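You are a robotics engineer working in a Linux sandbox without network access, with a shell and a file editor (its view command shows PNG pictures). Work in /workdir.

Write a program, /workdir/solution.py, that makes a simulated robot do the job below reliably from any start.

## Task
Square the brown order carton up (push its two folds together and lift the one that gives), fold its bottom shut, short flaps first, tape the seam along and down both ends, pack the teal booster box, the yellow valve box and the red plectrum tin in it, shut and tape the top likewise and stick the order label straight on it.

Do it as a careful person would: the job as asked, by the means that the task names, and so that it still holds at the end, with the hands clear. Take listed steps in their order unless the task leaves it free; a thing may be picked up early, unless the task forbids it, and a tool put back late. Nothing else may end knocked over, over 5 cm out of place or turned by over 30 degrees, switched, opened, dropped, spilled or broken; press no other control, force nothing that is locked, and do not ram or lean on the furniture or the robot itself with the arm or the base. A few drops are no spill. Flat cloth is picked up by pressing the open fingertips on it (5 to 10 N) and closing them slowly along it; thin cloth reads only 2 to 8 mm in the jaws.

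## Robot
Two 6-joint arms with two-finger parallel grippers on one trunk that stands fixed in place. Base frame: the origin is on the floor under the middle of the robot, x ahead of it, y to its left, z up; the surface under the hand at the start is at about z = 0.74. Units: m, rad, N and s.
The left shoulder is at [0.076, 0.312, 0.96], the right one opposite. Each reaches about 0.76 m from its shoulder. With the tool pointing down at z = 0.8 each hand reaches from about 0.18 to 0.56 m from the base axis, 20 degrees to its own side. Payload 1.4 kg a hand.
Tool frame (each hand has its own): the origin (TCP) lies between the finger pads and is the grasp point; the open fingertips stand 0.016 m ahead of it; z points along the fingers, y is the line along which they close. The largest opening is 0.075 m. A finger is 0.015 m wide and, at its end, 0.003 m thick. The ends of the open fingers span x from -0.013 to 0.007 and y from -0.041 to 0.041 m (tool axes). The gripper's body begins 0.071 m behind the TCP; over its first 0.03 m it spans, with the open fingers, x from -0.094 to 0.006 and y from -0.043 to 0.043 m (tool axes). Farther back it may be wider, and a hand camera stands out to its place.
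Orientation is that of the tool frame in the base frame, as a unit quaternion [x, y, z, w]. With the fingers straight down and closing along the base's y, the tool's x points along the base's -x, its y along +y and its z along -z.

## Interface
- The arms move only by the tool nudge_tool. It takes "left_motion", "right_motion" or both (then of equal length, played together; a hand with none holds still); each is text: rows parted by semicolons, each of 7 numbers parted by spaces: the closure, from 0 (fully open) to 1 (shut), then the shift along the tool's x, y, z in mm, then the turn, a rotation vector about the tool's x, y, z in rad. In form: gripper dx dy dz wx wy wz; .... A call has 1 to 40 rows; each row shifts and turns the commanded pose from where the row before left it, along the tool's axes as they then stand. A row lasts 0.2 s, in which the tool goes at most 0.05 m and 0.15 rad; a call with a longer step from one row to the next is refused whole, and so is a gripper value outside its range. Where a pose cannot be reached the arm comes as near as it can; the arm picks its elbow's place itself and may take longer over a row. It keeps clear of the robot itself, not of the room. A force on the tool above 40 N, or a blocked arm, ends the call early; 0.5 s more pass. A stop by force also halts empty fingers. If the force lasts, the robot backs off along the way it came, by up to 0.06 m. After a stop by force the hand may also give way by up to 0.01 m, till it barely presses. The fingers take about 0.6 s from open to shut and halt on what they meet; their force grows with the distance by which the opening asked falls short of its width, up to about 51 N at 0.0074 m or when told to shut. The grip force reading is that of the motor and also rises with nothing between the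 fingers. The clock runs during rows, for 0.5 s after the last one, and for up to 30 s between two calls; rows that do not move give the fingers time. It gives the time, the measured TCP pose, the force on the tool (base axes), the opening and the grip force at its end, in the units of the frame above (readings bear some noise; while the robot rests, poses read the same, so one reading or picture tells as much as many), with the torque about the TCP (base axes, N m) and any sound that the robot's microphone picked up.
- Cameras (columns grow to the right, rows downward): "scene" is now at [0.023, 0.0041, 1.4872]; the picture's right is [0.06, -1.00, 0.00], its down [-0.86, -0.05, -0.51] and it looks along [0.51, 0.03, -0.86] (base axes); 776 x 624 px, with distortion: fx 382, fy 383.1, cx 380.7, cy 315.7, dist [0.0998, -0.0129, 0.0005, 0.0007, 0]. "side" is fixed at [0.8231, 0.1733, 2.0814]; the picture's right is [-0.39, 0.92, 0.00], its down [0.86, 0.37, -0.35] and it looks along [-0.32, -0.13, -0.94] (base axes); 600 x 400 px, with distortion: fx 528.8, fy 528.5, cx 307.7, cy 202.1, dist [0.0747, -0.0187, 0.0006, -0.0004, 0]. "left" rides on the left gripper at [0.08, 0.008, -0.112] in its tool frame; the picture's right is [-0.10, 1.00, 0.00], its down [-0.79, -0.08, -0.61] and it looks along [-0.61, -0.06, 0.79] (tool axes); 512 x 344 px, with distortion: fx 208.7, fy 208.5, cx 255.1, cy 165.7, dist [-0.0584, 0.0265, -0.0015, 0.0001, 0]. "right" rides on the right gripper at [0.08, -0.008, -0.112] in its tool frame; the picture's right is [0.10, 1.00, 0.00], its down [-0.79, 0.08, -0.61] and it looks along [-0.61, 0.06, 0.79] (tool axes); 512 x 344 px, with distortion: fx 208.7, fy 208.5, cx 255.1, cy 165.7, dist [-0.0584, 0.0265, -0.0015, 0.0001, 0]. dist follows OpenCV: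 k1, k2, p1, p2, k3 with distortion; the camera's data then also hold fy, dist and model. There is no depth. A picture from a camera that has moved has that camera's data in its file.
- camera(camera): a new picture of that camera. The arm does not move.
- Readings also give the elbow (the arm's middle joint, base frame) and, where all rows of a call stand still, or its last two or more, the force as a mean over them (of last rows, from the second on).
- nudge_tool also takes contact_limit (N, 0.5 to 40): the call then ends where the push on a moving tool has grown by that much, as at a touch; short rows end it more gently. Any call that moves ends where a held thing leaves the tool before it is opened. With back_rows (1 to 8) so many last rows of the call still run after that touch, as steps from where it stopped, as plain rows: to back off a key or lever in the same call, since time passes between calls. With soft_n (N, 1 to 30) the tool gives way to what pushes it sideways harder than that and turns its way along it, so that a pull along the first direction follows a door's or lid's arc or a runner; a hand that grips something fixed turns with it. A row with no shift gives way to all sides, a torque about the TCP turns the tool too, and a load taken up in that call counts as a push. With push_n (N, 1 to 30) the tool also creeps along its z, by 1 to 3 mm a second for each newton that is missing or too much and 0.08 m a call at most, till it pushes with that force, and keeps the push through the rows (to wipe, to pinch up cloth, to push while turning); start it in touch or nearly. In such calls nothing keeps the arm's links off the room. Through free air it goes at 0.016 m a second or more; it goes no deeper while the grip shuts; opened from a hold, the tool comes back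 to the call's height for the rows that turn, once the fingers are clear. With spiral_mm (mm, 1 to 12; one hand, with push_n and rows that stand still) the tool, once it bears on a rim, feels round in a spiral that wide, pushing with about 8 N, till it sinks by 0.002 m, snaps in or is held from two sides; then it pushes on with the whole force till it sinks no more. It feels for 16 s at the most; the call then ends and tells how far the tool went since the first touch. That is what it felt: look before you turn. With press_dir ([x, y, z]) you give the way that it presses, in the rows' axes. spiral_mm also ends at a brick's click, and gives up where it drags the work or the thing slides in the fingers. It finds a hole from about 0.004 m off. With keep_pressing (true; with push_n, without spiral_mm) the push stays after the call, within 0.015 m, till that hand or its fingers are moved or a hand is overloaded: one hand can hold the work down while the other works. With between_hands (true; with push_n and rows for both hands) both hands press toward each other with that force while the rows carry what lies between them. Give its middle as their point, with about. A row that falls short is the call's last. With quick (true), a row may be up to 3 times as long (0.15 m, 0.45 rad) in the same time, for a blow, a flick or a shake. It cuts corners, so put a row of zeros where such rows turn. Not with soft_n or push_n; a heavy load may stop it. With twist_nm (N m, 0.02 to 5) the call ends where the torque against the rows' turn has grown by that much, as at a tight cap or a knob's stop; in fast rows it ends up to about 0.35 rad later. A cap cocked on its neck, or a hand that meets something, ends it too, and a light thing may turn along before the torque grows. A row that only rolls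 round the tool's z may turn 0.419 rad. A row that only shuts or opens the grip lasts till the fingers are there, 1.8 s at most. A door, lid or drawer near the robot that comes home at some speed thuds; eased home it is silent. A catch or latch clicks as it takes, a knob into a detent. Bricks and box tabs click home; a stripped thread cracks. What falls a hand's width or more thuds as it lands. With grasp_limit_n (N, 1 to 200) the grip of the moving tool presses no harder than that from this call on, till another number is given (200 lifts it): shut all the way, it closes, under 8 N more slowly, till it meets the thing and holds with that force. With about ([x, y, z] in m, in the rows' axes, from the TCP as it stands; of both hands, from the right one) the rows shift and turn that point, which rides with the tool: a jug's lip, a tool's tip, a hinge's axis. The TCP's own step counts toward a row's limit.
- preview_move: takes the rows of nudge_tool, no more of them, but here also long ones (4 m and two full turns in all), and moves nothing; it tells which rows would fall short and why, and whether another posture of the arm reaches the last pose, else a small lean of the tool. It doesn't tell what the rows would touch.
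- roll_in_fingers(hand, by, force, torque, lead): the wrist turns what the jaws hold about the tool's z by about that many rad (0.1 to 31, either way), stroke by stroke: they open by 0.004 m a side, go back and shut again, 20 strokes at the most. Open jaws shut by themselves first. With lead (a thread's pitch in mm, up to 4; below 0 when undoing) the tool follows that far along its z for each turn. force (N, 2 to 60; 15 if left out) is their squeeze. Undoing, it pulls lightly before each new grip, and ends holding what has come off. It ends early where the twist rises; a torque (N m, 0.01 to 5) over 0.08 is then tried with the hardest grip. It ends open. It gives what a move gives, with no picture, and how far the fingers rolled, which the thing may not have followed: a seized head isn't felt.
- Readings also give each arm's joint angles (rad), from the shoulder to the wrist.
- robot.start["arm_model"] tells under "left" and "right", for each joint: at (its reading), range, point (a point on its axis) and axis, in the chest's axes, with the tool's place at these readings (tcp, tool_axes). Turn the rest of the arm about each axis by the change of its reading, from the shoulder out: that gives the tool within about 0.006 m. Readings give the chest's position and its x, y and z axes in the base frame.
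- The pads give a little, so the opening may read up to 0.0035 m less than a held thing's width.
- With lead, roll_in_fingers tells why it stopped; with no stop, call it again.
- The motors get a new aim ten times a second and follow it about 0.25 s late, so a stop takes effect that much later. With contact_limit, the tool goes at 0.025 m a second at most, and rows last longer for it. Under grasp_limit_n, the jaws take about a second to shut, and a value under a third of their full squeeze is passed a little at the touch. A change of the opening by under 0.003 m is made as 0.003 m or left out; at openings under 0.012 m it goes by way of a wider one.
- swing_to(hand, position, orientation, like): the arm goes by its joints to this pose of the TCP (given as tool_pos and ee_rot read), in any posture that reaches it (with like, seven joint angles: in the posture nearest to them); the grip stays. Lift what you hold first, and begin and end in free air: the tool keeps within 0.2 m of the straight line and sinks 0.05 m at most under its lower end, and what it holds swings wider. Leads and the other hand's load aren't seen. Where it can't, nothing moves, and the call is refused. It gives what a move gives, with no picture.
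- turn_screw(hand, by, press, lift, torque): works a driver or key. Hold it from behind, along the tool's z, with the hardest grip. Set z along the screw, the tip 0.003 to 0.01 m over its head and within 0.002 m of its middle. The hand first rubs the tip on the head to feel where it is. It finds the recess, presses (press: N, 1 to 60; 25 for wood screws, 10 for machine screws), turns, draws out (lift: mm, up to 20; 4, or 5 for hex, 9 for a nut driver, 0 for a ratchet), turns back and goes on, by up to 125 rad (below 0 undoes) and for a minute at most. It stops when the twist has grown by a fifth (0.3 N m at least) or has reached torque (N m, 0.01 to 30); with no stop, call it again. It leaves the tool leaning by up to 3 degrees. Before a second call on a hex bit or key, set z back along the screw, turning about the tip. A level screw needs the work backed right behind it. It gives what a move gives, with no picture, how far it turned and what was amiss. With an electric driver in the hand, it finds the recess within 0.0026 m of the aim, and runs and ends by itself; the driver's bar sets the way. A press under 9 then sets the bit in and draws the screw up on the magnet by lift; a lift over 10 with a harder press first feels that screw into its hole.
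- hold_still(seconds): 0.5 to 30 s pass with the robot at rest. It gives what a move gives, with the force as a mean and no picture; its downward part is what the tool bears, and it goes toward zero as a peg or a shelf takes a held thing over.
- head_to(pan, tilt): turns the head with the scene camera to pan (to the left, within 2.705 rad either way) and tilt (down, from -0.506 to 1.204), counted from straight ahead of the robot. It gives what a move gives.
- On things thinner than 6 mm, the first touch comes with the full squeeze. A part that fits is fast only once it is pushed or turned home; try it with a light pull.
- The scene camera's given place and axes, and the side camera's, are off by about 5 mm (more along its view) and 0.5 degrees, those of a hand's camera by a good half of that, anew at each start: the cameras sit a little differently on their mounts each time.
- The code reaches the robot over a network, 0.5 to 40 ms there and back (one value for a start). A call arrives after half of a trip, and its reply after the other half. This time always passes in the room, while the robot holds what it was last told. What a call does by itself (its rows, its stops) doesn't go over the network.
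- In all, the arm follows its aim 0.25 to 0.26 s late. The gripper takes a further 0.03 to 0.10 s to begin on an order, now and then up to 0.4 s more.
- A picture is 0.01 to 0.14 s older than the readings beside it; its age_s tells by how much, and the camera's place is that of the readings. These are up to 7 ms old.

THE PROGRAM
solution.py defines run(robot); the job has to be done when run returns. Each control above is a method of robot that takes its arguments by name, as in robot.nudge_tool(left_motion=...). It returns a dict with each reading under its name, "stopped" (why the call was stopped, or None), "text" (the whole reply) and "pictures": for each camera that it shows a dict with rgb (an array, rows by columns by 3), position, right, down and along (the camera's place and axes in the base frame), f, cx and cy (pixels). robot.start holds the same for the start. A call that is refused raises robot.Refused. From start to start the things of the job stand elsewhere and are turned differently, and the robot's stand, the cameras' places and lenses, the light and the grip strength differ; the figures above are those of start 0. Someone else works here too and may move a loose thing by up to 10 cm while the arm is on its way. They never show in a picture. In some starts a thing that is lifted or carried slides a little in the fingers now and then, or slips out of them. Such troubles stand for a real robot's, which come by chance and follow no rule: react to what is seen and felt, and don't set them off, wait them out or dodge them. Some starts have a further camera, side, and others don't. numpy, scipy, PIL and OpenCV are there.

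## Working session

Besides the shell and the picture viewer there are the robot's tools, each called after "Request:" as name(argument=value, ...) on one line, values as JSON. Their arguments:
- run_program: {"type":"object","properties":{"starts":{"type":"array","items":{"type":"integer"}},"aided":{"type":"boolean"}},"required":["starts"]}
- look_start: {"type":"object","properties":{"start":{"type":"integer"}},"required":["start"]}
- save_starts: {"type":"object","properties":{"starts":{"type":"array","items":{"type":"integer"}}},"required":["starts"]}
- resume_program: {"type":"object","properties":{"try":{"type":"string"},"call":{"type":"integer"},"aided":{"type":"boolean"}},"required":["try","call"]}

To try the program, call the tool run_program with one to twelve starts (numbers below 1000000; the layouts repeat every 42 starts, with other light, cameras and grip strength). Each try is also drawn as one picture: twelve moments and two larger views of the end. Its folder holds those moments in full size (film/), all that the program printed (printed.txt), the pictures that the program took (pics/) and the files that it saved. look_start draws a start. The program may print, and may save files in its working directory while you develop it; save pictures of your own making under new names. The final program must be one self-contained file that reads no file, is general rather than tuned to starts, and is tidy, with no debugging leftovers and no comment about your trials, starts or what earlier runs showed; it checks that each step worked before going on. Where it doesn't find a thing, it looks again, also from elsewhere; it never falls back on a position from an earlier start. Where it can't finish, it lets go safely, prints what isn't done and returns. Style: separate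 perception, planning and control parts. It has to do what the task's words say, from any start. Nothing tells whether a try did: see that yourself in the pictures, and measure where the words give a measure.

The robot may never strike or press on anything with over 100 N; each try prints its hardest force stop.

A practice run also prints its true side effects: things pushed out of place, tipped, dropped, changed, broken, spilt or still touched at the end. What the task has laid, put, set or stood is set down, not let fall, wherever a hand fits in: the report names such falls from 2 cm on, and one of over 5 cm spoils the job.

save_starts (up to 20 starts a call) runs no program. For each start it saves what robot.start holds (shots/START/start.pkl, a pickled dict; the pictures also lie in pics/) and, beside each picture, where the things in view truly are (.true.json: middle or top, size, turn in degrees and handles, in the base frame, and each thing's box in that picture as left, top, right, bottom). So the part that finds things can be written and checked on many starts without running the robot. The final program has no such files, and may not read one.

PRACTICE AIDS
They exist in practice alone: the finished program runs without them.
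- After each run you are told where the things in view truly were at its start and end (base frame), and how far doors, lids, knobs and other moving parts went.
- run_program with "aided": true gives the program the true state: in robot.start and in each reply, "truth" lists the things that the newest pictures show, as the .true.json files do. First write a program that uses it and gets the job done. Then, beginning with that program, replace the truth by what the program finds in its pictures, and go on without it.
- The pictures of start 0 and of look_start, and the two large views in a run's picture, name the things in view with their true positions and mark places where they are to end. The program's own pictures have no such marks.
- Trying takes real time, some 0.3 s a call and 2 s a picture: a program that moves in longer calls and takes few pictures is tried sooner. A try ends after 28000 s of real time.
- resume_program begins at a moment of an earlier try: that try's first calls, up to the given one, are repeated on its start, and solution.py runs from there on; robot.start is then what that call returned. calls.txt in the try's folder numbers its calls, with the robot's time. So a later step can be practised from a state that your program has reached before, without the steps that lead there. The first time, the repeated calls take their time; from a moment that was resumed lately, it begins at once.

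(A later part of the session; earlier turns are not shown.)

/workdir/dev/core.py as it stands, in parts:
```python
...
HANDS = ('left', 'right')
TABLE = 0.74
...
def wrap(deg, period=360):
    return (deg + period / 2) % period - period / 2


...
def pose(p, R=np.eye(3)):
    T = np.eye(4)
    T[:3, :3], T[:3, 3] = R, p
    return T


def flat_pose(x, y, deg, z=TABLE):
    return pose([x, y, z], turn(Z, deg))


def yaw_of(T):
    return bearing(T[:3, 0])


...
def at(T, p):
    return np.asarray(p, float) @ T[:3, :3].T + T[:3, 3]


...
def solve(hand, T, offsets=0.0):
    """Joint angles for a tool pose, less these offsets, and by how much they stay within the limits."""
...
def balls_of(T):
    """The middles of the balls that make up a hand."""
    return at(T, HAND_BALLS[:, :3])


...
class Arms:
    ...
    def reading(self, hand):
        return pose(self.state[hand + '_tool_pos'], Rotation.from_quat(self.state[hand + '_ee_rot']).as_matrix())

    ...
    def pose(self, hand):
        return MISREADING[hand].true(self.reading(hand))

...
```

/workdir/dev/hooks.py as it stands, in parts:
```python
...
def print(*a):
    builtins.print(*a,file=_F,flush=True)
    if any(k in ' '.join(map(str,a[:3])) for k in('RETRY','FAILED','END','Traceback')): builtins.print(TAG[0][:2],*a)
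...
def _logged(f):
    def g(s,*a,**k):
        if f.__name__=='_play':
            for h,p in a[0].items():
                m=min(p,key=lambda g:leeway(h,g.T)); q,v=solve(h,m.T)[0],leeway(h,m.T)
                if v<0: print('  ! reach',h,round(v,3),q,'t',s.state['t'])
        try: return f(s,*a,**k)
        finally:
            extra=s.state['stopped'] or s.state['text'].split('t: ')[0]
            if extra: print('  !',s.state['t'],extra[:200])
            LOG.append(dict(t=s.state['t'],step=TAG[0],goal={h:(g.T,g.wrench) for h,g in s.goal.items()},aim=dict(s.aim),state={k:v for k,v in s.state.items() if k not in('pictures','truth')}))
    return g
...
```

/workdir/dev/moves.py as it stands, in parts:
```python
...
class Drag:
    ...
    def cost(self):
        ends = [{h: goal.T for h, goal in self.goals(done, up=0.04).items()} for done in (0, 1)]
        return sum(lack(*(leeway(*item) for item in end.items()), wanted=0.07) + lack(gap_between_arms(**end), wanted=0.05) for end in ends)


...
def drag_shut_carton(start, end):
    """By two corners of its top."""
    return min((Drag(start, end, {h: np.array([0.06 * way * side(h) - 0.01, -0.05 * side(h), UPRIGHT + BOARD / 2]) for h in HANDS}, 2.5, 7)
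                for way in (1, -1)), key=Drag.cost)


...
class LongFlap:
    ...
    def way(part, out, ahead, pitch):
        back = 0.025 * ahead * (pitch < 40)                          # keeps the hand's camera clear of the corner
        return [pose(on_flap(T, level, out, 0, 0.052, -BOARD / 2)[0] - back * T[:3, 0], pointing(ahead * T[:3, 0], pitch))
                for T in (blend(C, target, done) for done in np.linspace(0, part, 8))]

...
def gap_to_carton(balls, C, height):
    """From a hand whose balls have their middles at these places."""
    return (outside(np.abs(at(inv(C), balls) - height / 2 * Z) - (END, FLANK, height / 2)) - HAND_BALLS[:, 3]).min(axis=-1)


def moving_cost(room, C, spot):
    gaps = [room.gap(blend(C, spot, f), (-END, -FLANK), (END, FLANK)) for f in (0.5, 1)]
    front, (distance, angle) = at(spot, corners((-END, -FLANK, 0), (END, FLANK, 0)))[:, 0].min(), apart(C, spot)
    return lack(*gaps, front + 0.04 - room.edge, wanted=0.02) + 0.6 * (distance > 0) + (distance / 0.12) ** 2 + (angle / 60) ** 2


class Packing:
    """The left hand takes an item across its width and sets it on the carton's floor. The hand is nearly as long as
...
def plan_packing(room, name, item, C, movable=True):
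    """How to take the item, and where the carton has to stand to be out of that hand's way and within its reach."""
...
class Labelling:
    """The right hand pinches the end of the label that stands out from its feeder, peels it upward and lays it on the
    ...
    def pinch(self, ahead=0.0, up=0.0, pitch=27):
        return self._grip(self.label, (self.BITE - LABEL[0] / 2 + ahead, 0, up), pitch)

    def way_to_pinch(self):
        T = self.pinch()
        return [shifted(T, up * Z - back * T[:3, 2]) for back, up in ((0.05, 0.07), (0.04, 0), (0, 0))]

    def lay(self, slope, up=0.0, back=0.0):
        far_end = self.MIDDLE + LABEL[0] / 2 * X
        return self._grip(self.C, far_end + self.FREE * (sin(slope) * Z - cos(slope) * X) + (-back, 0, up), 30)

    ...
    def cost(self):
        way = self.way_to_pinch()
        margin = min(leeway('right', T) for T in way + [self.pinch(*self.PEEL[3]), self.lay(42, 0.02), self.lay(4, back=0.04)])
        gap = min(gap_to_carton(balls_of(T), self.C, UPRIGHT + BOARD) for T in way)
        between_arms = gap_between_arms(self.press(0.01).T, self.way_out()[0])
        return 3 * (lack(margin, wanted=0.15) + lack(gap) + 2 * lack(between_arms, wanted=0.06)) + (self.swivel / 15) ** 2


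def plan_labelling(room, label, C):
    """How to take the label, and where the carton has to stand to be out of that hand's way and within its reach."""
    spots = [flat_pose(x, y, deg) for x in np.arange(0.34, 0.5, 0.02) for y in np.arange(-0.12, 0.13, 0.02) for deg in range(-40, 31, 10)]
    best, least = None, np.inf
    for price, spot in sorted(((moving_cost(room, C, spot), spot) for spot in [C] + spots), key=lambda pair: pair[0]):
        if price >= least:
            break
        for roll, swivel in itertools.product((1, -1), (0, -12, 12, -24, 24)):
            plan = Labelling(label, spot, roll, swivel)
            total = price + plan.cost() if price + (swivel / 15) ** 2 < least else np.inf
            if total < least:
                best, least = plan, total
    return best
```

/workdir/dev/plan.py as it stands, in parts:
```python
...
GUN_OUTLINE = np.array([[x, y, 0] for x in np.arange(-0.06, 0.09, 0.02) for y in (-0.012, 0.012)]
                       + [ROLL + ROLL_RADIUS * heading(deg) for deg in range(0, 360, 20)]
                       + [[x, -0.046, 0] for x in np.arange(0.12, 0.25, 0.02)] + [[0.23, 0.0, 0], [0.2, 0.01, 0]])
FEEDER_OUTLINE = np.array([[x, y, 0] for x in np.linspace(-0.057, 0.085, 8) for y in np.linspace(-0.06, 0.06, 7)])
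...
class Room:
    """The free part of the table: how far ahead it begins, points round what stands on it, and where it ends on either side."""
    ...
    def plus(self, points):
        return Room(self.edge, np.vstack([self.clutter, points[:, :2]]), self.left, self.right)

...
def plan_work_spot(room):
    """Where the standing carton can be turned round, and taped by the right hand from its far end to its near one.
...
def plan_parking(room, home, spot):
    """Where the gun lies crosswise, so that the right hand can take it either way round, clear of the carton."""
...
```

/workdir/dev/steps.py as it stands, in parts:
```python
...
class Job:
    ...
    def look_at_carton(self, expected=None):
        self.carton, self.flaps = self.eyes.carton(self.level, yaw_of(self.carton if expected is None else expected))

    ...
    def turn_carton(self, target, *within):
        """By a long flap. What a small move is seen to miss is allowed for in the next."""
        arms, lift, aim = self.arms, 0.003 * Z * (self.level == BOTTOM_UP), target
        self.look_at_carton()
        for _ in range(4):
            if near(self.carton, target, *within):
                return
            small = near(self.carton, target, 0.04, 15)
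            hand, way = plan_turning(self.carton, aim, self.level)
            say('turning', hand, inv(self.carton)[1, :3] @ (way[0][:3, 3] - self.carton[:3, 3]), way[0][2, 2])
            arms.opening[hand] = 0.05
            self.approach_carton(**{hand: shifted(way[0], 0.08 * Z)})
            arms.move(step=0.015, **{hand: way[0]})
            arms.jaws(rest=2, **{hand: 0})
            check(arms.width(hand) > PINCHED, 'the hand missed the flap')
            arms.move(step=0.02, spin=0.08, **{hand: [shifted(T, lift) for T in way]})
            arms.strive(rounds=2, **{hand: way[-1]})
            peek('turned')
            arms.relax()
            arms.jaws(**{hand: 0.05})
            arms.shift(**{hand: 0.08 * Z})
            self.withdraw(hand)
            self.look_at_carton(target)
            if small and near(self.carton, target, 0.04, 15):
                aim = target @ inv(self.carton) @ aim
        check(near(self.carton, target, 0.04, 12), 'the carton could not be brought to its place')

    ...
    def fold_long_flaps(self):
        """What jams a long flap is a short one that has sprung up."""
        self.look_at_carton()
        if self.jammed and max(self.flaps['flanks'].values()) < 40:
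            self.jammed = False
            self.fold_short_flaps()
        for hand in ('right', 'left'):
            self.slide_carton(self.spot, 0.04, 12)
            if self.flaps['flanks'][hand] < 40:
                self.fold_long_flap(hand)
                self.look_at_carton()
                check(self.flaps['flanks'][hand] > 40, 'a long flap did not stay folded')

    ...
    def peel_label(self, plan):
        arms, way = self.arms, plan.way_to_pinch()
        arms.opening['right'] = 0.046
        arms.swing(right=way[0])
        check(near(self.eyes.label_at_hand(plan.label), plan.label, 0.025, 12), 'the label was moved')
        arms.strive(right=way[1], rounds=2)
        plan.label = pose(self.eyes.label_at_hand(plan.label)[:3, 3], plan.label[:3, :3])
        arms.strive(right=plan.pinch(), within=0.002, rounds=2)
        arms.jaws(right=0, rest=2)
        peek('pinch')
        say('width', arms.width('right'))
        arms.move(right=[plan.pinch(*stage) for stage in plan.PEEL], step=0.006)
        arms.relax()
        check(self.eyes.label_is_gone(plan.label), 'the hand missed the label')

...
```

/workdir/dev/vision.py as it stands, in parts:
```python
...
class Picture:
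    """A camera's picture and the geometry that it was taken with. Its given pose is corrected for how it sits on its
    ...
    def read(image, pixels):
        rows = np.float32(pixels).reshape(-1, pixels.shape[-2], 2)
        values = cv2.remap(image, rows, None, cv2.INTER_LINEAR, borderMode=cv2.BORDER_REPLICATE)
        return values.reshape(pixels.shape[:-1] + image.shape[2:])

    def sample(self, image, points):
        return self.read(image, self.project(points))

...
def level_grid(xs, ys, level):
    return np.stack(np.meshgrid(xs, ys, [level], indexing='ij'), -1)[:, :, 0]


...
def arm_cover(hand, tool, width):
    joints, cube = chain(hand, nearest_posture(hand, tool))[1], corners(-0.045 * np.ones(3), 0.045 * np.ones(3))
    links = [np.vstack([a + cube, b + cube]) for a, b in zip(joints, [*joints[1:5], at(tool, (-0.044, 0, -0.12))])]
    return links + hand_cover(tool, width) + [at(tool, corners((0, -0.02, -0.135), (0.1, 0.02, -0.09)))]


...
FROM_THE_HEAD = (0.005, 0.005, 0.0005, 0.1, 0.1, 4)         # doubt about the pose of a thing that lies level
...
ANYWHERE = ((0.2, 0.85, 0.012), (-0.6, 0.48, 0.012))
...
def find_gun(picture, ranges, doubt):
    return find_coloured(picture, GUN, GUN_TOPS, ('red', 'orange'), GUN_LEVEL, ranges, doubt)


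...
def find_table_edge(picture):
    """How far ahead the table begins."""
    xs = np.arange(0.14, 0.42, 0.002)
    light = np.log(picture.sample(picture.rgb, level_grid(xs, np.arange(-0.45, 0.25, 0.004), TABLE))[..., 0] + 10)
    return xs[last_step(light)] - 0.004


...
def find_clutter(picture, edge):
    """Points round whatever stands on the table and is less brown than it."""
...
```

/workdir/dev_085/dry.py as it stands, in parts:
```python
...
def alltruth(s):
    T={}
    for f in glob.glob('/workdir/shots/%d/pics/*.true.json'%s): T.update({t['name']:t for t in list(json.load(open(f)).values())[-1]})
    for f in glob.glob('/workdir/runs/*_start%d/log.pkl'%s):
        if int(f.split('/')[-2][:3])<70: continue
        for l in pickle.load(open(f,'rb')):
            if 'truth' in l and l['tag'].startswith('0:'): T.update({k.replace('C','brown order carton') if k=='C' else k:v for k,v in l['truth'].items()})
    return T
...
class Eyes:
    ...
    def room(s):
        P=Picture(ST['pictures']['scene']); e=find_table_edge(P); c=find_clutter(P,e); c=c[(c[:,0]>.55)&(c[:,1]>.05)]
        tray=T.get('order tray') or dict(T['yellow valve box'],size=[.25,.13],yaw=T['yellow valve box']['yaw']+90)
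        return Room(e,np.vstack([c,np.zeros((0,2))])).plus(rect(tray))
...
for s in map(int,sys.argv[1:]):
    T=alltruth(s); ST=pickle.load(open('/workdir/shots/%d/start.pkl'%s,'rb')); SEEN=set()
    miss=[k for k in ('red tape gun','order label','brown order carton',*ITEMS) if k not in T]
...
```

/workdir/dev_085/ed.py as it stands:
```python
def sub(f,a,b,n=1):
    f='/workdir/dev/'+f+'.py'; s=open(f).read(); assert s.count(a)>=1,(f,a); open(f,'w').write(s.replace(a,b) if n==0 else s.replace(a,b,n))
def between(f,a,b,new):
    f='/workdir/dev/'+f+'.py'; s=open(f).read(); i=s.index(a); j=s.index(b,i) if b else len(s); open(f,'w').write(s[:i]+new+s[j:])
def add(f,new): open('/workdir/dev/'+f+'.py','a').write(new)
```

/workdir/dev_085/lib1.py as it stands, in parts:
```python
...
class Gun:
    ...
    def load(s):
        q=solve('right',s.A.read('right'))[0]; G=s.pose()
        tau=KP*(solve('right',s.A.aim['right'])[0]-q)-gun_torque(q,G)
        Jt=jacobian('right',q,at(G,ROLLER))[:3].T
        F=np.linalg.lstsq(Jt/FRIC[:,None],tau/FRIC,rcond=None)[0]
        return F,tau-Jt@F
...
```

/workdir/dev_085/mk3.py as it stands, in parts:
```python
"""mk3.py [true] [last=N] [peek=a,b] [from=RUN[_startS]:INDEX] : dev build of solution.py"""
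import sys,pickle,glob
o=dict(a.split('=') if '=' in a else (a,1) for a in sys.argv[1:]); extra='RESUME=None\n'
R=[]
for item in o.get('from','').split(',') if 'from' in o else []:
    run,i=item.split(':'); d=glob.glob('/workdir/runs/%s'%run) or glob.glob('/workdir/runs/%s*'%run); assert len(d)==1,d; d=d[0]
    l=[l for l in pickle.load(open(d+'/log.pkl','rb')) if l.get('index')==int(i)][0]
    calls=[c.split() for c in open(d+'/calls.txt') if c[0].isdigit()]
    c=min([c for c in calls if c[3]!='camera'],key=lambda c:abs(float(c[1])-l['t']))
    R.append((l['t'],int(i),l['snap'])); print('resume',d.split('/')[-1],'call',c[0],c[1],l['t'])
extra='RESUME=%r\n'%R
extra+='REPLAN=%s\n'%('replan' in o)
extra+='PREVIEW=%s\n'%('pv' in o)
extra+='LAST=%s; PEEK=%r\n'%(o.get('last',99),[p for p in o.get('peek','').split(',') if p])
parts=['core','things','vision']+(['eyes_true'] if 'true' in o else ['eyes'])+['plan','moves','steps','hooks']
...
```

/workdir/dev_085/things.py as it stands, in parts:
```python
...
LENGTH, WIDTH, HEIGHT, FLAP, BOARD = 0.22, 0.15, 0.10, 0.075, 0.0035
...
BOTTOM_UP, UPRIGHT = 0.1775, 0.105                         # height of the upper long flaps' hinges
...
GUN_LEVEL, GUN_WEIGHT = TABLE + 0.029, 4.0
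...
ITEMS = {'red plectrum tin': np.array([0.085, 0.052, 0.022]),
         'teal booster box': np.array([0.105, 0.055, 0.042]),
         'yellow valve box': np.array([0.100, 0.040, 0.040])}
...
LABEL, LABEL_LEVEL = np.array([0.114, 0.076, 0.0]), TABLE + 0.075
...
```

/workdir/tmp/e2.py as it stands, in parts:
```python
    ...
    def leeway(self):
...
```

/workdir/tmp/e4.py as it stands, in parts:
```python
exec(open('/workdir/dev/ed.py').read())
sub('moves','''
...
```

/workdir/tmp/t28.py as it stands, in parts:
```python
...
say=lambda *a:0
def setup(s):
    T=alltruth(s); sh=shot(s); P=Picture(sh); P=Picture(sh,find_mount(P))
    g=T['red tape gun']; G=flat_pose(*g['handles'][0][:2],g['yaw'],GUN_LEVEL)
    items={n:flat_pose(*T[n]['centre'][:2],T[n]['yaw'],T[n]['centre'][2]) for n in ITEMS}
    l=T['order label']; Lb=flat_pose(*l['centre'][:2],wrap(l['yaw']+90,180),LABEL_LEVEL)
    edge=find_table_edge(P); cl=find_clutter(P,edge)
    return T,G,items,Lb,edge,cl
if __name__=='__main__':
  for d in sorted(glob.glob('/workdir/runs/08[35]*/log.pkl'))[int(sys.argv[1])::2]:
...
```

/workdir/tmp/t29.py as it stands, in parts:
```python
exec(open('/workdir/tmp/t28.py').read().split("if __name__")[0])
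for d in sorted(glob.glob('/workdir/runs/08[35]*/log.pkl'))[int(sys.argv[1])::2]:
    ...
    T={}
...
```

View /workdir/tmp/a.png

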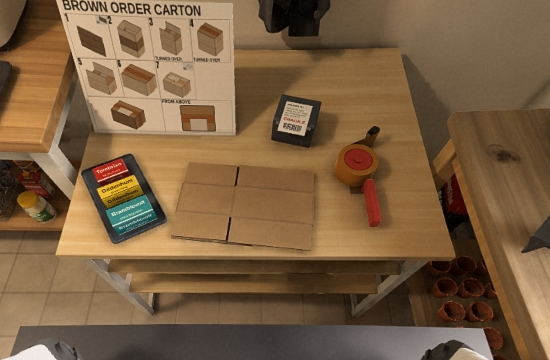

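```bash
cd /workdir; sed -i 's/for x in np.arange(0.34, 0.5, 0.02) for y in np.arange(-0.12, 0.13, 0.02) for deg in range(-40, 31, 10)/for x in np.arange(0.34, 0.55, 0.02) for y in np.arange(-0.12, 0.17, 0.02) for deg in range(-40, 31, 10)/' dev/moves.py; cat > tmp/t30.py <<'E'
exec(open('/workdir/tmp/t28.py').read().split("def setup")[0])
CO=[]
say=lambda *a:CO.append(a[-1])
def setup(s):
    T=alltruth(s); S=pickle.load(open('/workdir/shots/%d/start.pkl'%s,'rb')); sh=S['pictures']['scene']
    cov=[p for h in HANDS for p in arm_cover(h,pose(S[h+'_tool_pos'],Rotation.from_quat(S[h+'_ee_rot']).as_matrix()),.075)]
    P=Picture(sh,cover=cov); P.free=cv2.erode(P.free,np.ones((15,15)))
    g=T.get('red tape gun'); G=flat_pose(*g['handles'][0][:2],g['yaw'],GUN_LEVEL) if g else find_gun(P,(*ANYWHERE,(-180,180,10)),FROM_THE_HEAD)
    items={n:flat_pose(*T[n]['centre'][:2],T[n]['yaw'],T[n]['centre'][2]) for n in ITEMS}
    l=T['order label']; Lb=flat_pose(*l['centre'][:2],wrap(l['yaw']+90,180),LABEL_LEVEL)
    edge=find_table_edge(P); cl=find_clutter(P,edge); cl=cl[P.sample(P.free,np.c_[cl,np.full(len(cl),TABLE)])>.5]
    t=T['order tray']; tr=at(flat_pose(*t['centre'][:2],t['yaw']),level_grid(np.linspace(-.075,.075,8),np.linspace(-.13,.13,14),0).reshape(-1,3))
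    room=Room(edge,cl,max(i[1,3] for i in items.values())+.065,G[1,3]-.2).plus(tr).plus(at(Lb,FEEDER_OUTLINE))
    return room,G,items,Lb
f=lambda T:'%.2f %5.2f %3.0f'%(*T[:2,3],yaw_of(T))
if __name__=='__main__':
  for s in range(int(sys.argv[1]),42,2):
    try: room,G,items,Lb=setup(s)
    except Exception as e: print(s,repr(e)); continue
    cr=room.plus(at(G,GUN_OUTLINE)); C=spot=plan_work_spot(cr); out=['%2d e%.2f'%(s,room.edge),f(spot),'|']
    park=plan_parking(room,G,spot); pr=room.plus(at(park,GUN_OUTLINE))
    for n in Packing.PLACES:
        p=plan_packing(pr,n,items[n],C); C=p.C; out+=['t%d sf%d c%.0f'%(p.tilt,p.shortfall*1000,CO[-1])]
    p=plan_labelling(cr,Lb,spot)
    print(*out,'| L',f(Lb),'->',f(p.C),p.roll,p.swivel,'c %.1f m %.1f'%(p.cost(),moving_cost(cr,spot,p.C)),'d %.1f'%(drag_shut_carton(spot,p.C).cost() if p.C is not spot else 0),flush=True)
E
time (python3 tmp/t30.py 0 > tmp/o0 & python3 tmp/t30.py 1 > tmp/o1; wait); sort -n tmp/o0 tmp/o1
```

```text
0 Failed('the thing is out of view')
1 KeyError('order tray')
 2 e0.21 0.42  0.03 -26 | t0 sf0 c0 t0 sf0 c0 t25 sf0 c0 | L 0.62 -0.15   2 -> 0.42  0.06 -10 -1 0 c 0.0 m 0.7 d 0.0
 3 e0.23 0.41  0.03 -26 | t0 sf0 c0 t0 sf0 c0 t25 sf0 c0 | L 0.62 -0.11 -21 -> 0.40  0.10  20 -1 12 c 0.9 m 1.6 d 0.0
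4 Failed('the thing is out of view')
5 Failed('the thing is out of view')
 6 e0.22 0.42 -0.03 -30 | t0 sf0 c1 t0 sf0 c0 t25 sf0 c0 | L 0.66 -0.18 -11 -> 0.44  0.06 -10 -1 0 c 0.0 m 1.3 d 0.0
 7 e0.21 0.42 -0.01 -28 | t0 sf0 c1 t0 sf0 c0 t25 sf0 c0 | L 0.62 -0.19  18 -> 0.42 -0.01 -28 -1 12 c 0.6 m 0.0 d 0.0
 8 e0.26 0.42 -0.03 -30 | t0 sf0 c1 t0 sf0 c0 t25 sf0 c0 | L 0.67 -0.15   0 -> 0.40  0.06 -10 -1 0 c 0.0 m 1.3 d 0.0
9 KeyError('order tray')
10 KeyError('order tray')
11 Failed('the thing is out of view')
12 Failed('the thing is out of view')
13 Failed('the thing is out of view')
14 Failed('the thing is out of view')
15 e0.27 0.42 -0.03 -30 | t6 sf0 c1 t0 sf0 c1 t25 sf0 c0 | L 0.68 -0.13 -25 -> 0.36  0.08   0 -1 12 c 0.8 m 2.0 d 0.0
16 Failed('the thing is out of view')
17 Failed('the thing is out of view')
18 e0.26 0.43 -0.05 -30 | t0 sf0 c2 t0 sf0 c0 t25 sf0 c3 | L 0.69 -0.18 -15 -> 0.36 -0.02 -10 -1 0 c 0.1 m 1.1 d 0.0
19 Failed('the thing is out of view')
20 Failed('the thing is not there')
21 e0.21 0.41  0.05 -24 | t0 sf0 c0 t0 sf0 c0 t25 sf0 c0 | L 0.60 -0.09 -19 -> 0.42  0.14   0 -1 12 c 0.6 m 1.5 d 0.0
22 e0.19 0.42 -0.03 -30 | t6 sf0 c1 t0 sf0 c1 t25 sf0 c0 | L 0.61 -0.23   8 -> 0.42 -0.03 -30 -1 12 c 0.6 m 0.0 d 0.0
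23 e0.28 0.42 -0.03 -30 | t0 sf0 c1 t0 sf0 c0 t25 sf0 c0 | L 0.66 -0.22  -2 -> 0.44  0.00 -10 -1 0 c 0.0 m 0.8 d 0.0
24 Failed('the thing is out of view')
25 Failed('the thing is out of view')
26 e0.22 0.42 -0.00 -28 | t0 sf0 c0 t0 sf0 c0 t25 sf0 c0 | L 0.61 -0.18  12 -> 0.42 -0.00 -28 -1 12 c 0.6 m 0.0 d 0.0
27 Failed('the thing is out of view')
28 Failed('the thing is out of view')
29 Failed('the thing is out of view')
30 Failed('the thing is out of view')
31 Failed('the thing is out of view')
32 e0.26 0.42 -0.03 -30 | t0 sf0 c1 t0 sf0 c0 t25 sf0 c0 | L 0.68 -0.16  12 -> 0.40  0.02 -10 -1 0 c 0.0 m 0.9 d 0.0
33 e0.26 0.42 -0.03 -30 | t6 sf0 c1 t0 sf0 c1 t25 sf0 c0 | L 0.71 -0.22 -13 -> 0.40  0.00 -20 -1 0 c 0.0 m 0.7 d 0.0
34 Failed('the thing is out of view')
35 Failed('the thing is out of view')
36 e0.26 0.42 -0.03 -30 | t0 sf0 c1 t0 sf0 c0 t25 sf0 c0 | L 0.67 -0.20   0 -> 0.42  0.02 -10 -1 0 c 0.0 m 0.9 d 0.0
37 e0.27 0.42 -0.01 -28 | t0 sf0 c0 t0 sf0 c0 t25 sf0 c0 | L 0.65 -0.16  -5 -> 0.44  0.06 -10 -1 0 c 0.0 m 1.1 d 0.0
38 e0.27 0.42 -0.03 -30 | t0 sf0 c1 t0 sf0 c0 t25 sf0 c0 | L 0.71 -0.13   4 -> 0.38  0.02 -20 -1 0 c 0.1 m 0.9 d 0.0
39 e0.21 0.42 -0.03 -30 | t6 sf0 c1 t0 sf0 c1 t25 sf0 c0 | L 0.65 -0.17 -27 -> 0.34  0.00 -20 -1 0 c 0.3 m 1.1 d 0.0
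40 Failed('the thing is out of view')
41 Failed('the thing is out of view')
real	3m7.662s
user	5m39.752s
sys	0m1.522s
```

```bash
cd /workdir; cat > tmp/e5.py <<'E'
exec(open('/workdir/dev/ed.py').read())
sub('steps',"""        self.look_at_carton()
        if self.jammed and max(""","""        if self.jammed and max(""")
E
python3 tmp/e5.py; sed -i 's/for d in sorted(glob.glob(.\/workdir\/runs\/08\[35\]\*\/log.pkl.))\[int(sys.argv\[1\])::2\]/for d in glob.glob("\/workdir\/runs\/085_start41\/log.pkl")/' tmp/t29.py; python3 tmp/t29.py 0 & python3 dev/mk3.py peek=short,turn,pack,label && python3 dev/lint.py && python3 dev/smoke.py; wait
```

```text
undefined experiment in run
unknown attrs {'__dict__'}
unused ['PREVIEW'] []
check: the fingertip slipped over the fold
check: the carton did not stay square
check: a short flap did not stay folded
check: a long flap is stuck
check: a long flap did not stay folded
check: the tape gun is stuck
check: the tape tore
check: the carton did not swing right round
check: the carton could not be brought to its place
check: the hand missed the teal booster box
check: the hand missed the yellow valve box
14 END 1232.1 real 45
done 45
3:putting the tape gun back 1122.3 real 37
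   width 0.02
14:sticking the label on 1135.9 real 37
   plan [0.42 0.04] 10.0 -1 0 0.0056
   plan [0.4  0.02] 20.0 1 0 0.0
   plan [0.46 0.04] 30.0 1 0 0.0106
   pinch 1193.3 miss [-2  4  1] [0 0 0] F [ 0 -1  0] [-6 -2  4]
   width 0.02
END 1232.1 real 45

start41 0.76 -0.12 -15 | 0.47 -0.07 -34 -> 0.46 0.00   0 1 12 cost 12.73 gap 0.091 0.119 out 0.24 drag -0.07 0.00 51s
```

```bash
cd /workdir; python3 - <<'E'
import sys
s=open('/workdir/tmp/t29.py').read().split("    t0=time.time()")[0]
exec(s)
print(room.edge,Lb)
for Cc in(flat_pose(.46,0,0),flat_pose(.48,.08,0),flat_pose(.5,.12,0)):
  print(f(Cc),moving_cost(cr,C,Cc))
  for roll,sw in itertools.product((1,-1),(-24,0,12,24)):
    p=Labelling(Lb,Cc,roll,sw); way=p.way_to_pinch()
    print('  ',roll,sw,np.array([leeway('right',T) for T in way+[p.pinch(*p.PEEL[3]),p.lay(42,.02),p.lay(4,back=.04)]]).round(2),'%.3f'%min(gap_to_carton(balls_of(T),Cc,UPRIGHT+BOARD) for T in way),solve('right',way[2])[0].round(2))
E
```

```text
0.3620000000000002 [[ 0.966  0.259  0.     0.762]
 [-0.259  0.966  0.    -0.123]
 [ 0.     0.     1.     0.815]
 [ 0.     0.     0.     1.   ]]
0.46 0.00   0 1.2631250000000003
   1 -24 [-0.43 -0.41 -0.33 -0.7  -0.65 -0.93] -0.015 [0.48 1.35 0.72 0.41 2.52 2.37]
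   1 0 [ 0.11  0.11  0.14 -0.23  0.   -0.14] -0.007 [ 0.37  1.1   1.32 -0.28  2.13  1.89]
   1 12 [ 0.28  0.28  0.29 -0.15  0.2   0.11] 0.018 [ 0.31  1.07  1.4  -0.4   1.89  1.74]
   1 24 [ 0.42  0.42  0.42 -0.15  0.37  0.3 ] 0.010 [ 0.24  1.07  1.4  -0.43  1.65  1.61]
   -1 -24 [-0.63 -0.58 -0.64 -1.27  0.54  0.51] 0.015 [ 0.53  1.57  0.24  0.72  2.55 -0.7 ]
   -1 0 [ 0.22  0.22  0.02 -0.62  0.8   0.7 ] -0.006 [ 0.49  1.35  0.78  0.05  2.22 -1.17]
   -1 12 [ 0.52  0.51  0.26 -0.38  0.9   0.68] -0.010 [ 0.45  1.2   1.12 -0.22  2.01 -1.33]
   -1 24 [ 0.63  0.63  0.43 -0.2   0.74  0.53] -0.015 [ 0.4   1.12  1.3  -0.36  1.78 -1.46]
0.48 0.08   0 2.4992361111111117
   1 -24 [-0.43 -0.41 -0.33 -0.7  -0.78 -1.03] 0.016 [0.48 1.35 0.72 0.41 2.52 2.37]
   1 0 [ 0.11  0.11  0.14 -0.23 -0.09 -0.23] 0.022 [ 0.37  1.1   1.32 -0.28  2.13  1.89]
   1 12 [ 0.28  0.28  0.29 -0.15  0.12  0.03] 0.017 [ 0.31  1.07  1.4  -0.4   1.89  1.74]
   1 24 [ 0.42  0.42  0.42 -0.15  0.29  0.22] 0.034 [ 0.24  1.07  1.4  -0.43  1.65  1.61]
   -1 -24 [-0.63 -0.58 -0.64 -1.27 -0.15  0.19] 0.007 [ 0.53  1.57  0.24  0.72  2.55 -0.7 ]
   -1 0 [ 0.22  0.22  0.02 -0.62  0.75  0.67] -0.007 [ 0.49  1.35  0.78  0.05  2.22 -1.17]
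   -1 12 [ 0.52  0.51  0.26 -0.38  0.93  0.83] 0.014 [ 0.45  1.2   1.12 -0.22  2.01 -1.33]
   -1 24 [ 0.63  0.63  0.43 -0.2   0.79  0.88] 0.037 [ 0.4   1.12  1.3  -0.36  1.78 -1.46]
0.50 0.12   0 3.5131250000000005
   1 -24 [-0.43 -0.41 -0.33 -0.7  -0.8  -1.03] 0.038 [0.48 1.35 0.72 0.41 2.52 2.37]
   1 0 [ 0.11  0.11  0.14 -0.23 -0.11 -0.24] 0.031 [ 0.37  1.1   1.32 -0.28  2.13  1.89]
   1 12 [ 0.28  0.28  0.29 -0.15  0.1   0.01] 0.048 [ 0.31  1.07  1.4  -0.4   1.89  1.74]
   1 24 [ 0.42  0.42  0.42 -0.15  0.27  0.2 ] 0.072 [ 0.24  1.07  1.4  -0.43  1.65  1.61]
   -1 -24 [-0.63 -0.58 -0.64 -1.27 -0.43 -0.17] 0.013 [ 0.53  1.57  0.24  0.72  2.55 -0.7 ]
   -1 0 [ 0.22  0.22  0.02 -0.62  0.4   0.67] 0.028 [ 0.49  1.35  0.78  0.05  2.22 -1.17]
   -1 12 [ 0.52  0.51  0.26 -0.38  0.72  0.83] 0.053 [ 0.45  1.2   1.12 -0.22  2.01 -1.33]
   -1 24 [ 0.63  0.63  0.43 -0.2   0.8   0.88] 0.076 [ 0.4   1.12  1.3  -0.36  1.78 -1.46]
```

```bash
cd /workdir; cat > tmp/e6.py <<'E'
exec(open('/workdir/dev/ed.py').read())
sub('moves',"    def lay(self, slope","""    def peeling(self):
        \"\"\"The hand tilts with the label, as far as its reach allows.\"\"\"
        options = ([self.pinch(ahead, up, deg) for deg in range(pitch, 21, -4)] for ahead, up, pitch in self.PEEL)
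        return [next((T for T in poses if leeway('right', T) > 0.15), poses[-1]) for poses in options]

    def lay(self, slope""")
sub('moves',"way + [self.pinch(*self.PEEL[3]), self.lay(42, 0.02)","way + [self.pinch(0.03, 0.09), self.lay(42, 0.02)")
sub('steps',"[plan.pinch(*stage) for stage in plan.PEEL]","plan.peeling()")
E
python3 tmp/e6.py; python3 tmp/t29.py 0 & python3 dev/mk3.py peek=short,turn,pack,label && python3 dev/lint.py && python3 dev/smoke.py | tail -8; wait
```

```text
undefined experiment in run
unknown attrs {'__dict__'}
unused ['PREVIEW'] []
start41 0.76 -0.12 -15 | 0.47 -0.07 -34 -> 0.48 0.02  10 1 0 cost 0.51 gap 0.084 0.104 out 0.24 drag -0.07 0.00 16s
14:sticking the label on 1135.9 real 40
   plan [0.42 0.04] 10.0 -1 0 0.0056
   plan [0.4  0.02] 20.0 1 0 0.0
   plan [0.46 0.04] 30.0 1 0 0.0106
   pinch 1193.3 miss [-2  4  1] [0 0 0] F [ 0 -1  0] [-6 -2  4]
   width 0.02
END 1232.1 real 47
```

Request:
run_program(starts=[0,14,15,16,18,19,21,22,23,24,41,10], aided=true)

```text
start 0: the program ran to its end; ended at 1148 s after 907 calls; force stops 0; side effects: none; picture: runs/086_start0/film.png
truly, at the start (base frame, m): brown order carton middle [0.438, -0.044, 0.742], turned -98.0 degrees; teal booster box middle [0.525, 0.277, 0.765], turned 96.0 degrees; brown order carton inside top [0.394, -0.038, 0.818], turned -98.0 degrees; yellow valve box middle [0.443, 0.269, 0.764], turned 96.0 degrees; red plectrum tin middle [0.361, 0.261, 0.755], turned 96.0 degrees; order label middle [0.623, -0.19, 0.815], turned -95.0 degrees; brown order carton front bottom flap middle [0.35, -0.032, 0.742], turned to 0.0 degrees (shut 90.0, open 0.0); brown order carton left bottom flap middle [0.359, 0.002, 0.748], turned to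 0.0 degrees (shut 90.0, open 0.0); brown order carton back bottom flap middle [0.33, -0.181, 0.751], turned to 0.0 degrees (shut 90.0, open 0.0); kitchen scale tare button middle [0.494, 0.545, 0.899], slid to -0.0 (shut 0.0, open 0.002); brown order carton left wall middle [0.443, -0.009, 0.748], turned to 2.0 degrees (shut 90.0, open 0.0); brown order carton back wall middle [0.418, -0.192, 0.751], turned to 178.0 degrees (shut 90.0, open 0.0); brown order carton left top flap middle [0.527, -0.02, 0.748], turned to 0.0 degrees (shut 90.0, open 0.0); brown order carton front top flap middle [0.526, -0.056, 0.742], turned to 0.0 degrees (shut 90.0, open 0.0); brown order carton back top flap middle [0.507, -0.204, 0.751], turned to 0.0 degrees (shut 90.0, open 0.0); kitchen scale middle [0.58, 0.6, 0.889], turned -90.0 degrees
truly, at the end (base frame, m): brown order carton middle [0.408, -0.039, 0.792], turned 166.0 degrees; teal booster box middle [0.402, 0.079, 0.768], turned 166.0 degrees; brown order carton inside top [0.426, 0.036, 0.748], turned 166.0 degrees; yellow valve box middle [0.363, 0.006, 0.767], turned 169.0 degrees; red plectrum tin middle [0.479, -0.014, 0.758], turned -15.0 degrees; order label middle [0.415, 0.007, 0.845], turned -103.0 degrees; cress seedling middle [0.2, -0.72, 0.913], turned 80.0 degrees; kitchen scale tare button middle [0.494, 0.545, 0.899], slid to -0.0 (shut 0.0, open 0.002); red tape gun middle [0.454, -0.39, 0.769], turned -1.0 degrees; order tray middle [0.452, 0.271, 0.746], turned 96.0 degrees; kitchen scale middle [0.58, 0.6, 0.889], turned -90.0 degrees; heated propagator warmth selector middle [0.4, -0.821, 0.894], turned to 0.0 degrees (shut 0.0, open 150.0); brown order carton right top flap middle [0.352, 0.056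, 0.839], turned to 89.9 degrees (shut 90.0, open 0.0)
truly, parts that move: brown order carton front bottom flap turns from 90 (shut) to 0 (open) degrees: 0 at the start, -0.6 to 90.4 on the way, 90 at the end; brown order carton left bottom flap turns from 90 (shut) to 0 (open) degrees: 0 at the start, 0 to 154.4 on the way, 89.7 at the end; brown order carton back bottom flap turns from 90 (shut) to 0 (open) degrees: 0 at the start, -13.7 to 90.4 on the way, 90 at the end; kitchen scale tare button slides from 0 (shut) to 2 (open) mm: -0 at the start, -0 to -0 on the way, -0 at the end; brown order carton left wall turns from 90 (shut) to 0 (open) degrees: 2 at the start, 2 to 135 on the way, 87.4 at the end; brown order carton back wall turns from 90 (shut) to 0 (open) degrees: 178 at the start, 45 to 178 on the way, 92.6 at the end; brown order carton left top flap turns from 90 (shut) to 0 (open) degrees: 0 at the start, 0 to 151.5 on the way, 90.7 at the end; brown order carton front top flap turns from 90 (shut) to 0 (open) degrees: 0 at the start, -1.5 to 90.3 on the way, 90.2 at the end
14 END 1145.7 real 2399

start 14: the program ran to its end; ended at 1534 s after 1224 calls; force stops 0; side effects: none; picture: runs/086_start14/film.png
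truly, at the start (base frame, m): brown order carton middle [0.492, 0.042, 0.742], turned -100.0 degrees; teal booster box middle [0.388, 0.261, 0.765], turned -89.0 degrees; brown order carton inside top [0.448, 0.05, 0.818], turned -100.0 degrees; yellow valve box middle [0.471, 0.263, 0.764], turned -89.0 degrees; red plectrum tin middle [0.553, 0.265, 0.755], turned -89.0 degrees; order label middle [0.727, -0.144, 0.815], turned -94.0 degrees; brown order carton back bottom flap middle [0.378, -0.089, 0.751], turned to 0.0 degrees (shut 90.0, open 0.0); brown order carton right bottom flap middle [0.375, -0.125, 0.744], turned to -0.0 degrees (shut 90.0, open 0.0); brown order carton back wall middle [0.465, -0.105, 0.751], turned to 178.0 degrees (shut 90.0, open 0.0); brown order carton front bottom flap middle [0.404, 0.058, 0.742], turned to 0.0 degrees (shut 90.0, open 0.0); brown order carton left bottom flap middle [0.415, 0.092, 0.748], turned to 0.0 degrees (shut 90.0, open 0.0); order tray middle [0.47, 0.263, 0.746], turned -89.0 degrees; brown order carton left wall middle [0.498, 0.077, 0.748], turned to 2.0 degrees (shut 90.0, open 0.0); brown order carton back top flap middle [0.552, -0.121, 0.751], turned to 0.0 degrees (shut 90.0, open 0.0); brown order carton front top flap middle [0.579, 0.026, 0.742], turned to 0.0 degrees (shut 90.0, open 0.0); brown order carton left top flap middle [0.582, 0.061, 0.748], turned to 0.0 degrees (shut 90.0, open 0.0)
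truly, at the end (base frame, m): brown order carton middle [0.422, -0.118, 0.792], turned 177.0 degrees; teal booster box middle [0.396, -0.002, 0.768], turned -1.0 degrees; brown order carton inside top [0.426, -0.041, 0.748], turned 177.0 degrees; yellow valve box middle [0.373, -0.083, 0.767], turned 1.0 degrees; red plectrum tin middle [0.488, -0.079, 0.758], turned 179.0 degrees; order label middle [0.727, -0.144, 0.815], turned -94.0 degrees; cress seedling middle [0.3, -0.67, 0.913], turned 80.0 degrees; moisture meter middle [-0.031, -0.668, 0.873], turned 170.0 degrees; order tray middle [0.47, 0.263, 0.746], turned -89.0 degrees; kitchen scale tare button middle [0.594, 0.595, 0.899], slid to -0.0 (shut 0.0, open 0.002); red tape gun middle [0.544, -0.345, 0.769], turned 1.0 degrees; brown order carton front top flap middle [0.424, -0.08, 0.843], turned to 90.1 degrees (shut 90.0, open 0.0)
truly, parts that move: brown order carton back bottom flap turns from 90 (shut) to 0 (open) degrees: 0 at the start, -14.2 to 90.5 on the way, 90 at the end; brown order carton right bottom flap turns from 90 (shut) to 0 (open) degrees: -0 at the start, -0 to 160.6 on the way, 89.7 at the end; brown order carton back wall turns from 90 (shut) to 0 (open) degrees: 178 at the start, 45 to 178 on the way, 92.6 at the end; brown order carton front bottom flap turns from 90 (shut) to 0 (open) degrees: 0 at the start, -1.5 to 90.5 on the way, 90 at the end; brown order carton left bottom flap turns from 90 (shut) to 0 (open) degrees: 0 at the start, 0 to 159.3 on the way, 89.7 at the end; brown order carton left wall turns from 90 (shut) to 0 (open) degrees: 2 at the start, 2 to 135 on the way, 87.4 at the end; brown order carton back top flap turns from 90 (shut) to 0 (open) degrees: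 0 at the start, 0 to 90.3 on the way, 90.3 at the end; brown order carton front top flap turns from 90 (shut) to 0 (open) degrees: 0 at the start, -1.4 to 90.3 on the way, 90.1 at the end
14    > label_at_hand FAILED the thing is not there [0.344]
14    RETRY 1138.8 the thing is not there
14    > label_at_hand FAILED the thing is not there [0.327]
14    RETRY 1217.1 the thing is not there
14    > label_at_hand FAILED the thing is not there [0.351]
14    RETRY 1294.3 the thing is not there
14    > label_at_hand FAILED the thing is not there [0.346]
14    RETRY 1371.2 the thing is not there
14    > label_at_hand FAILED the thing is not there [0.294]
14    RETRY 1447.7 the thing is not there
14    > label_at_hand FAILED the thing is not there [0.297]
14    RETRY 1524.8 the thing is not there
14 FAILED 14:sticking the label on the thing is not there

start 15: the program ran to its end; ended at 1144 s after 907 calls; force stops 0; side effects: none; picture: runs/086_start15/film.png
truly, at the start (base frame, m): brown order carton middle [0.479, 0.016, 0.742], turned -90.0 degrees; teal booster box middle [0.37, 0.268, 0.765], turned -100.0 degrees; brown order carton inside top [0.434, 0.016, 0.818], turned -90.0 degrees; yellow valve box middle [0.452, 0.254, 0.764], turned -100.0 degrees; red plectrum tin middle [0.533, 0.24, 0.755], turned -100.0 degrees; order label middle [0.677, -0.126, 0.815], turned -115.0 degrees; cress seedling middle [0.25, -0.67, 0.913], turned 80.0 degrees; order tray middle [0.451, 0.254, 0.746], turned -100.0 degrees; brown order carton left bottom flap middle [0.394, 0.051, 0.748], turned to 0.0 degrees (shut 90.0, open 0.0); brown order carton front bottom flap middle [0.39, 0.016, 0.742], turned to 0.0 degrees (shut 90.0, open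 0.0); red tape gun middle [0.504, -0.317, 0.769], turned 0.0 degrees; brown order carton left wall middle [0.479, 0.051, 0.748], turned to 2.0 degrees (shut 90.0, open 0.0); brown order carton right bottom flap middle [0.393, -0.169, 0.744], turned to -0.0 degrees (shut 90.0, open 0.0); brown order carton back bottom flap middle [0.389, -0.134, 0.751], turned to 0.0 degrees (shut 90.0, open 0.0); brown order carton right wall middle [0.478, -0.169, 0.744], turned to 2.0 degrees (shut 90.0, open 0.0); brown order carton left top flap middle [0.564, 0.051, 0.748], turned to 0.0 degrees (shut 90.0, open 0.0)
truly, at the end (base frame, m): brown order carton middle [0.355, -0.096, 0.792], turned 167.0 degrees; teal booster box middle [0.35, 0.023, 0.767], turned -9.0 degrees; brown order carton inside top [0.372, -0.021, 0.748], turned 167.0 degrees; yellow valve box middle [0.307, -0.052, 0.767], turned -8.0 degrees; red plectrum tin middle [0.427, -0.07, 0.758], turned 168.0 degrees; order label middle [0.36, -0.048, 0.845], turned -104.0 degrees; cress seedling middle [0.25, -0.67, 0.913], turned 80.0 degrees; moisture meter middle [-0.081, -0.668, 0.873], turned 170.0 degrees; kitchen scale tare button middle [0.544, 0.595, 0.899], slid to -0.0 (shut 0.0, open 0.002); order tray middle [0.451, 0.254, 0.746], turned -100.0 degrees; red tape gun middle [0.501, -0.317, 0.769], turned -1.0 degrees; heated propagator warmth selector middle [0.45, -0.771, 0.894], turned to 0.0 degrees (shut 0.0, open 150.0); brown order carton front top flap middle [0.363, -0.059, 0.843], turned to 90.2 degrees (shut 90.0, open 0.0)
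truly, parts that move: brown order carton left bottom flap turns from 90 (shut) to 0 (open) degrees: 0 at the start, 0 to 153.1 on the way, 89.7 at the end; brown order carton front bottom flap turns from 90 (shut) to 0 (open) degrees: 0 at the start, -0.6 to 90.4 on the way, 90 at the end; brown order carton left wall turns from 90 (shut) to 0 (open) degrees: 2 at the start, 2 to 135 on the way, 87.4 at the end; brown order carton right bottom flap turns from 90 (shut) to 0 (open) degrees: -0 at the start, -0 to 149.9 on the way, 89.7 at the end; brown order carton back bottom flap turns from 90 (shut) to 0 (open) degrees: 0 at the start, -12.5 to 90.4 on the way, 90 at the end; brown order carton right wall turns from 90 (shut) to 0 (open) degrees: 2 at the start, 2 to 92.1 on the way, 87.4 at the end; brown order carton left top flap turns from 90 (shut) to 0 (open) degrees: 0 at the start, 0 to 148.2 on the way, 89.9 at the end; kitchen scale tare button slides from 0 (shut) to 2 (open) mm: -0 at the start, -0 to -0 on the way, -0 at the end
14 END 1140.9 real 2354

start 16: the program ran to its end; ended at 1139 s after 892 calls; force stops 0; side effects: none; picture: runs/086_start16/film.png
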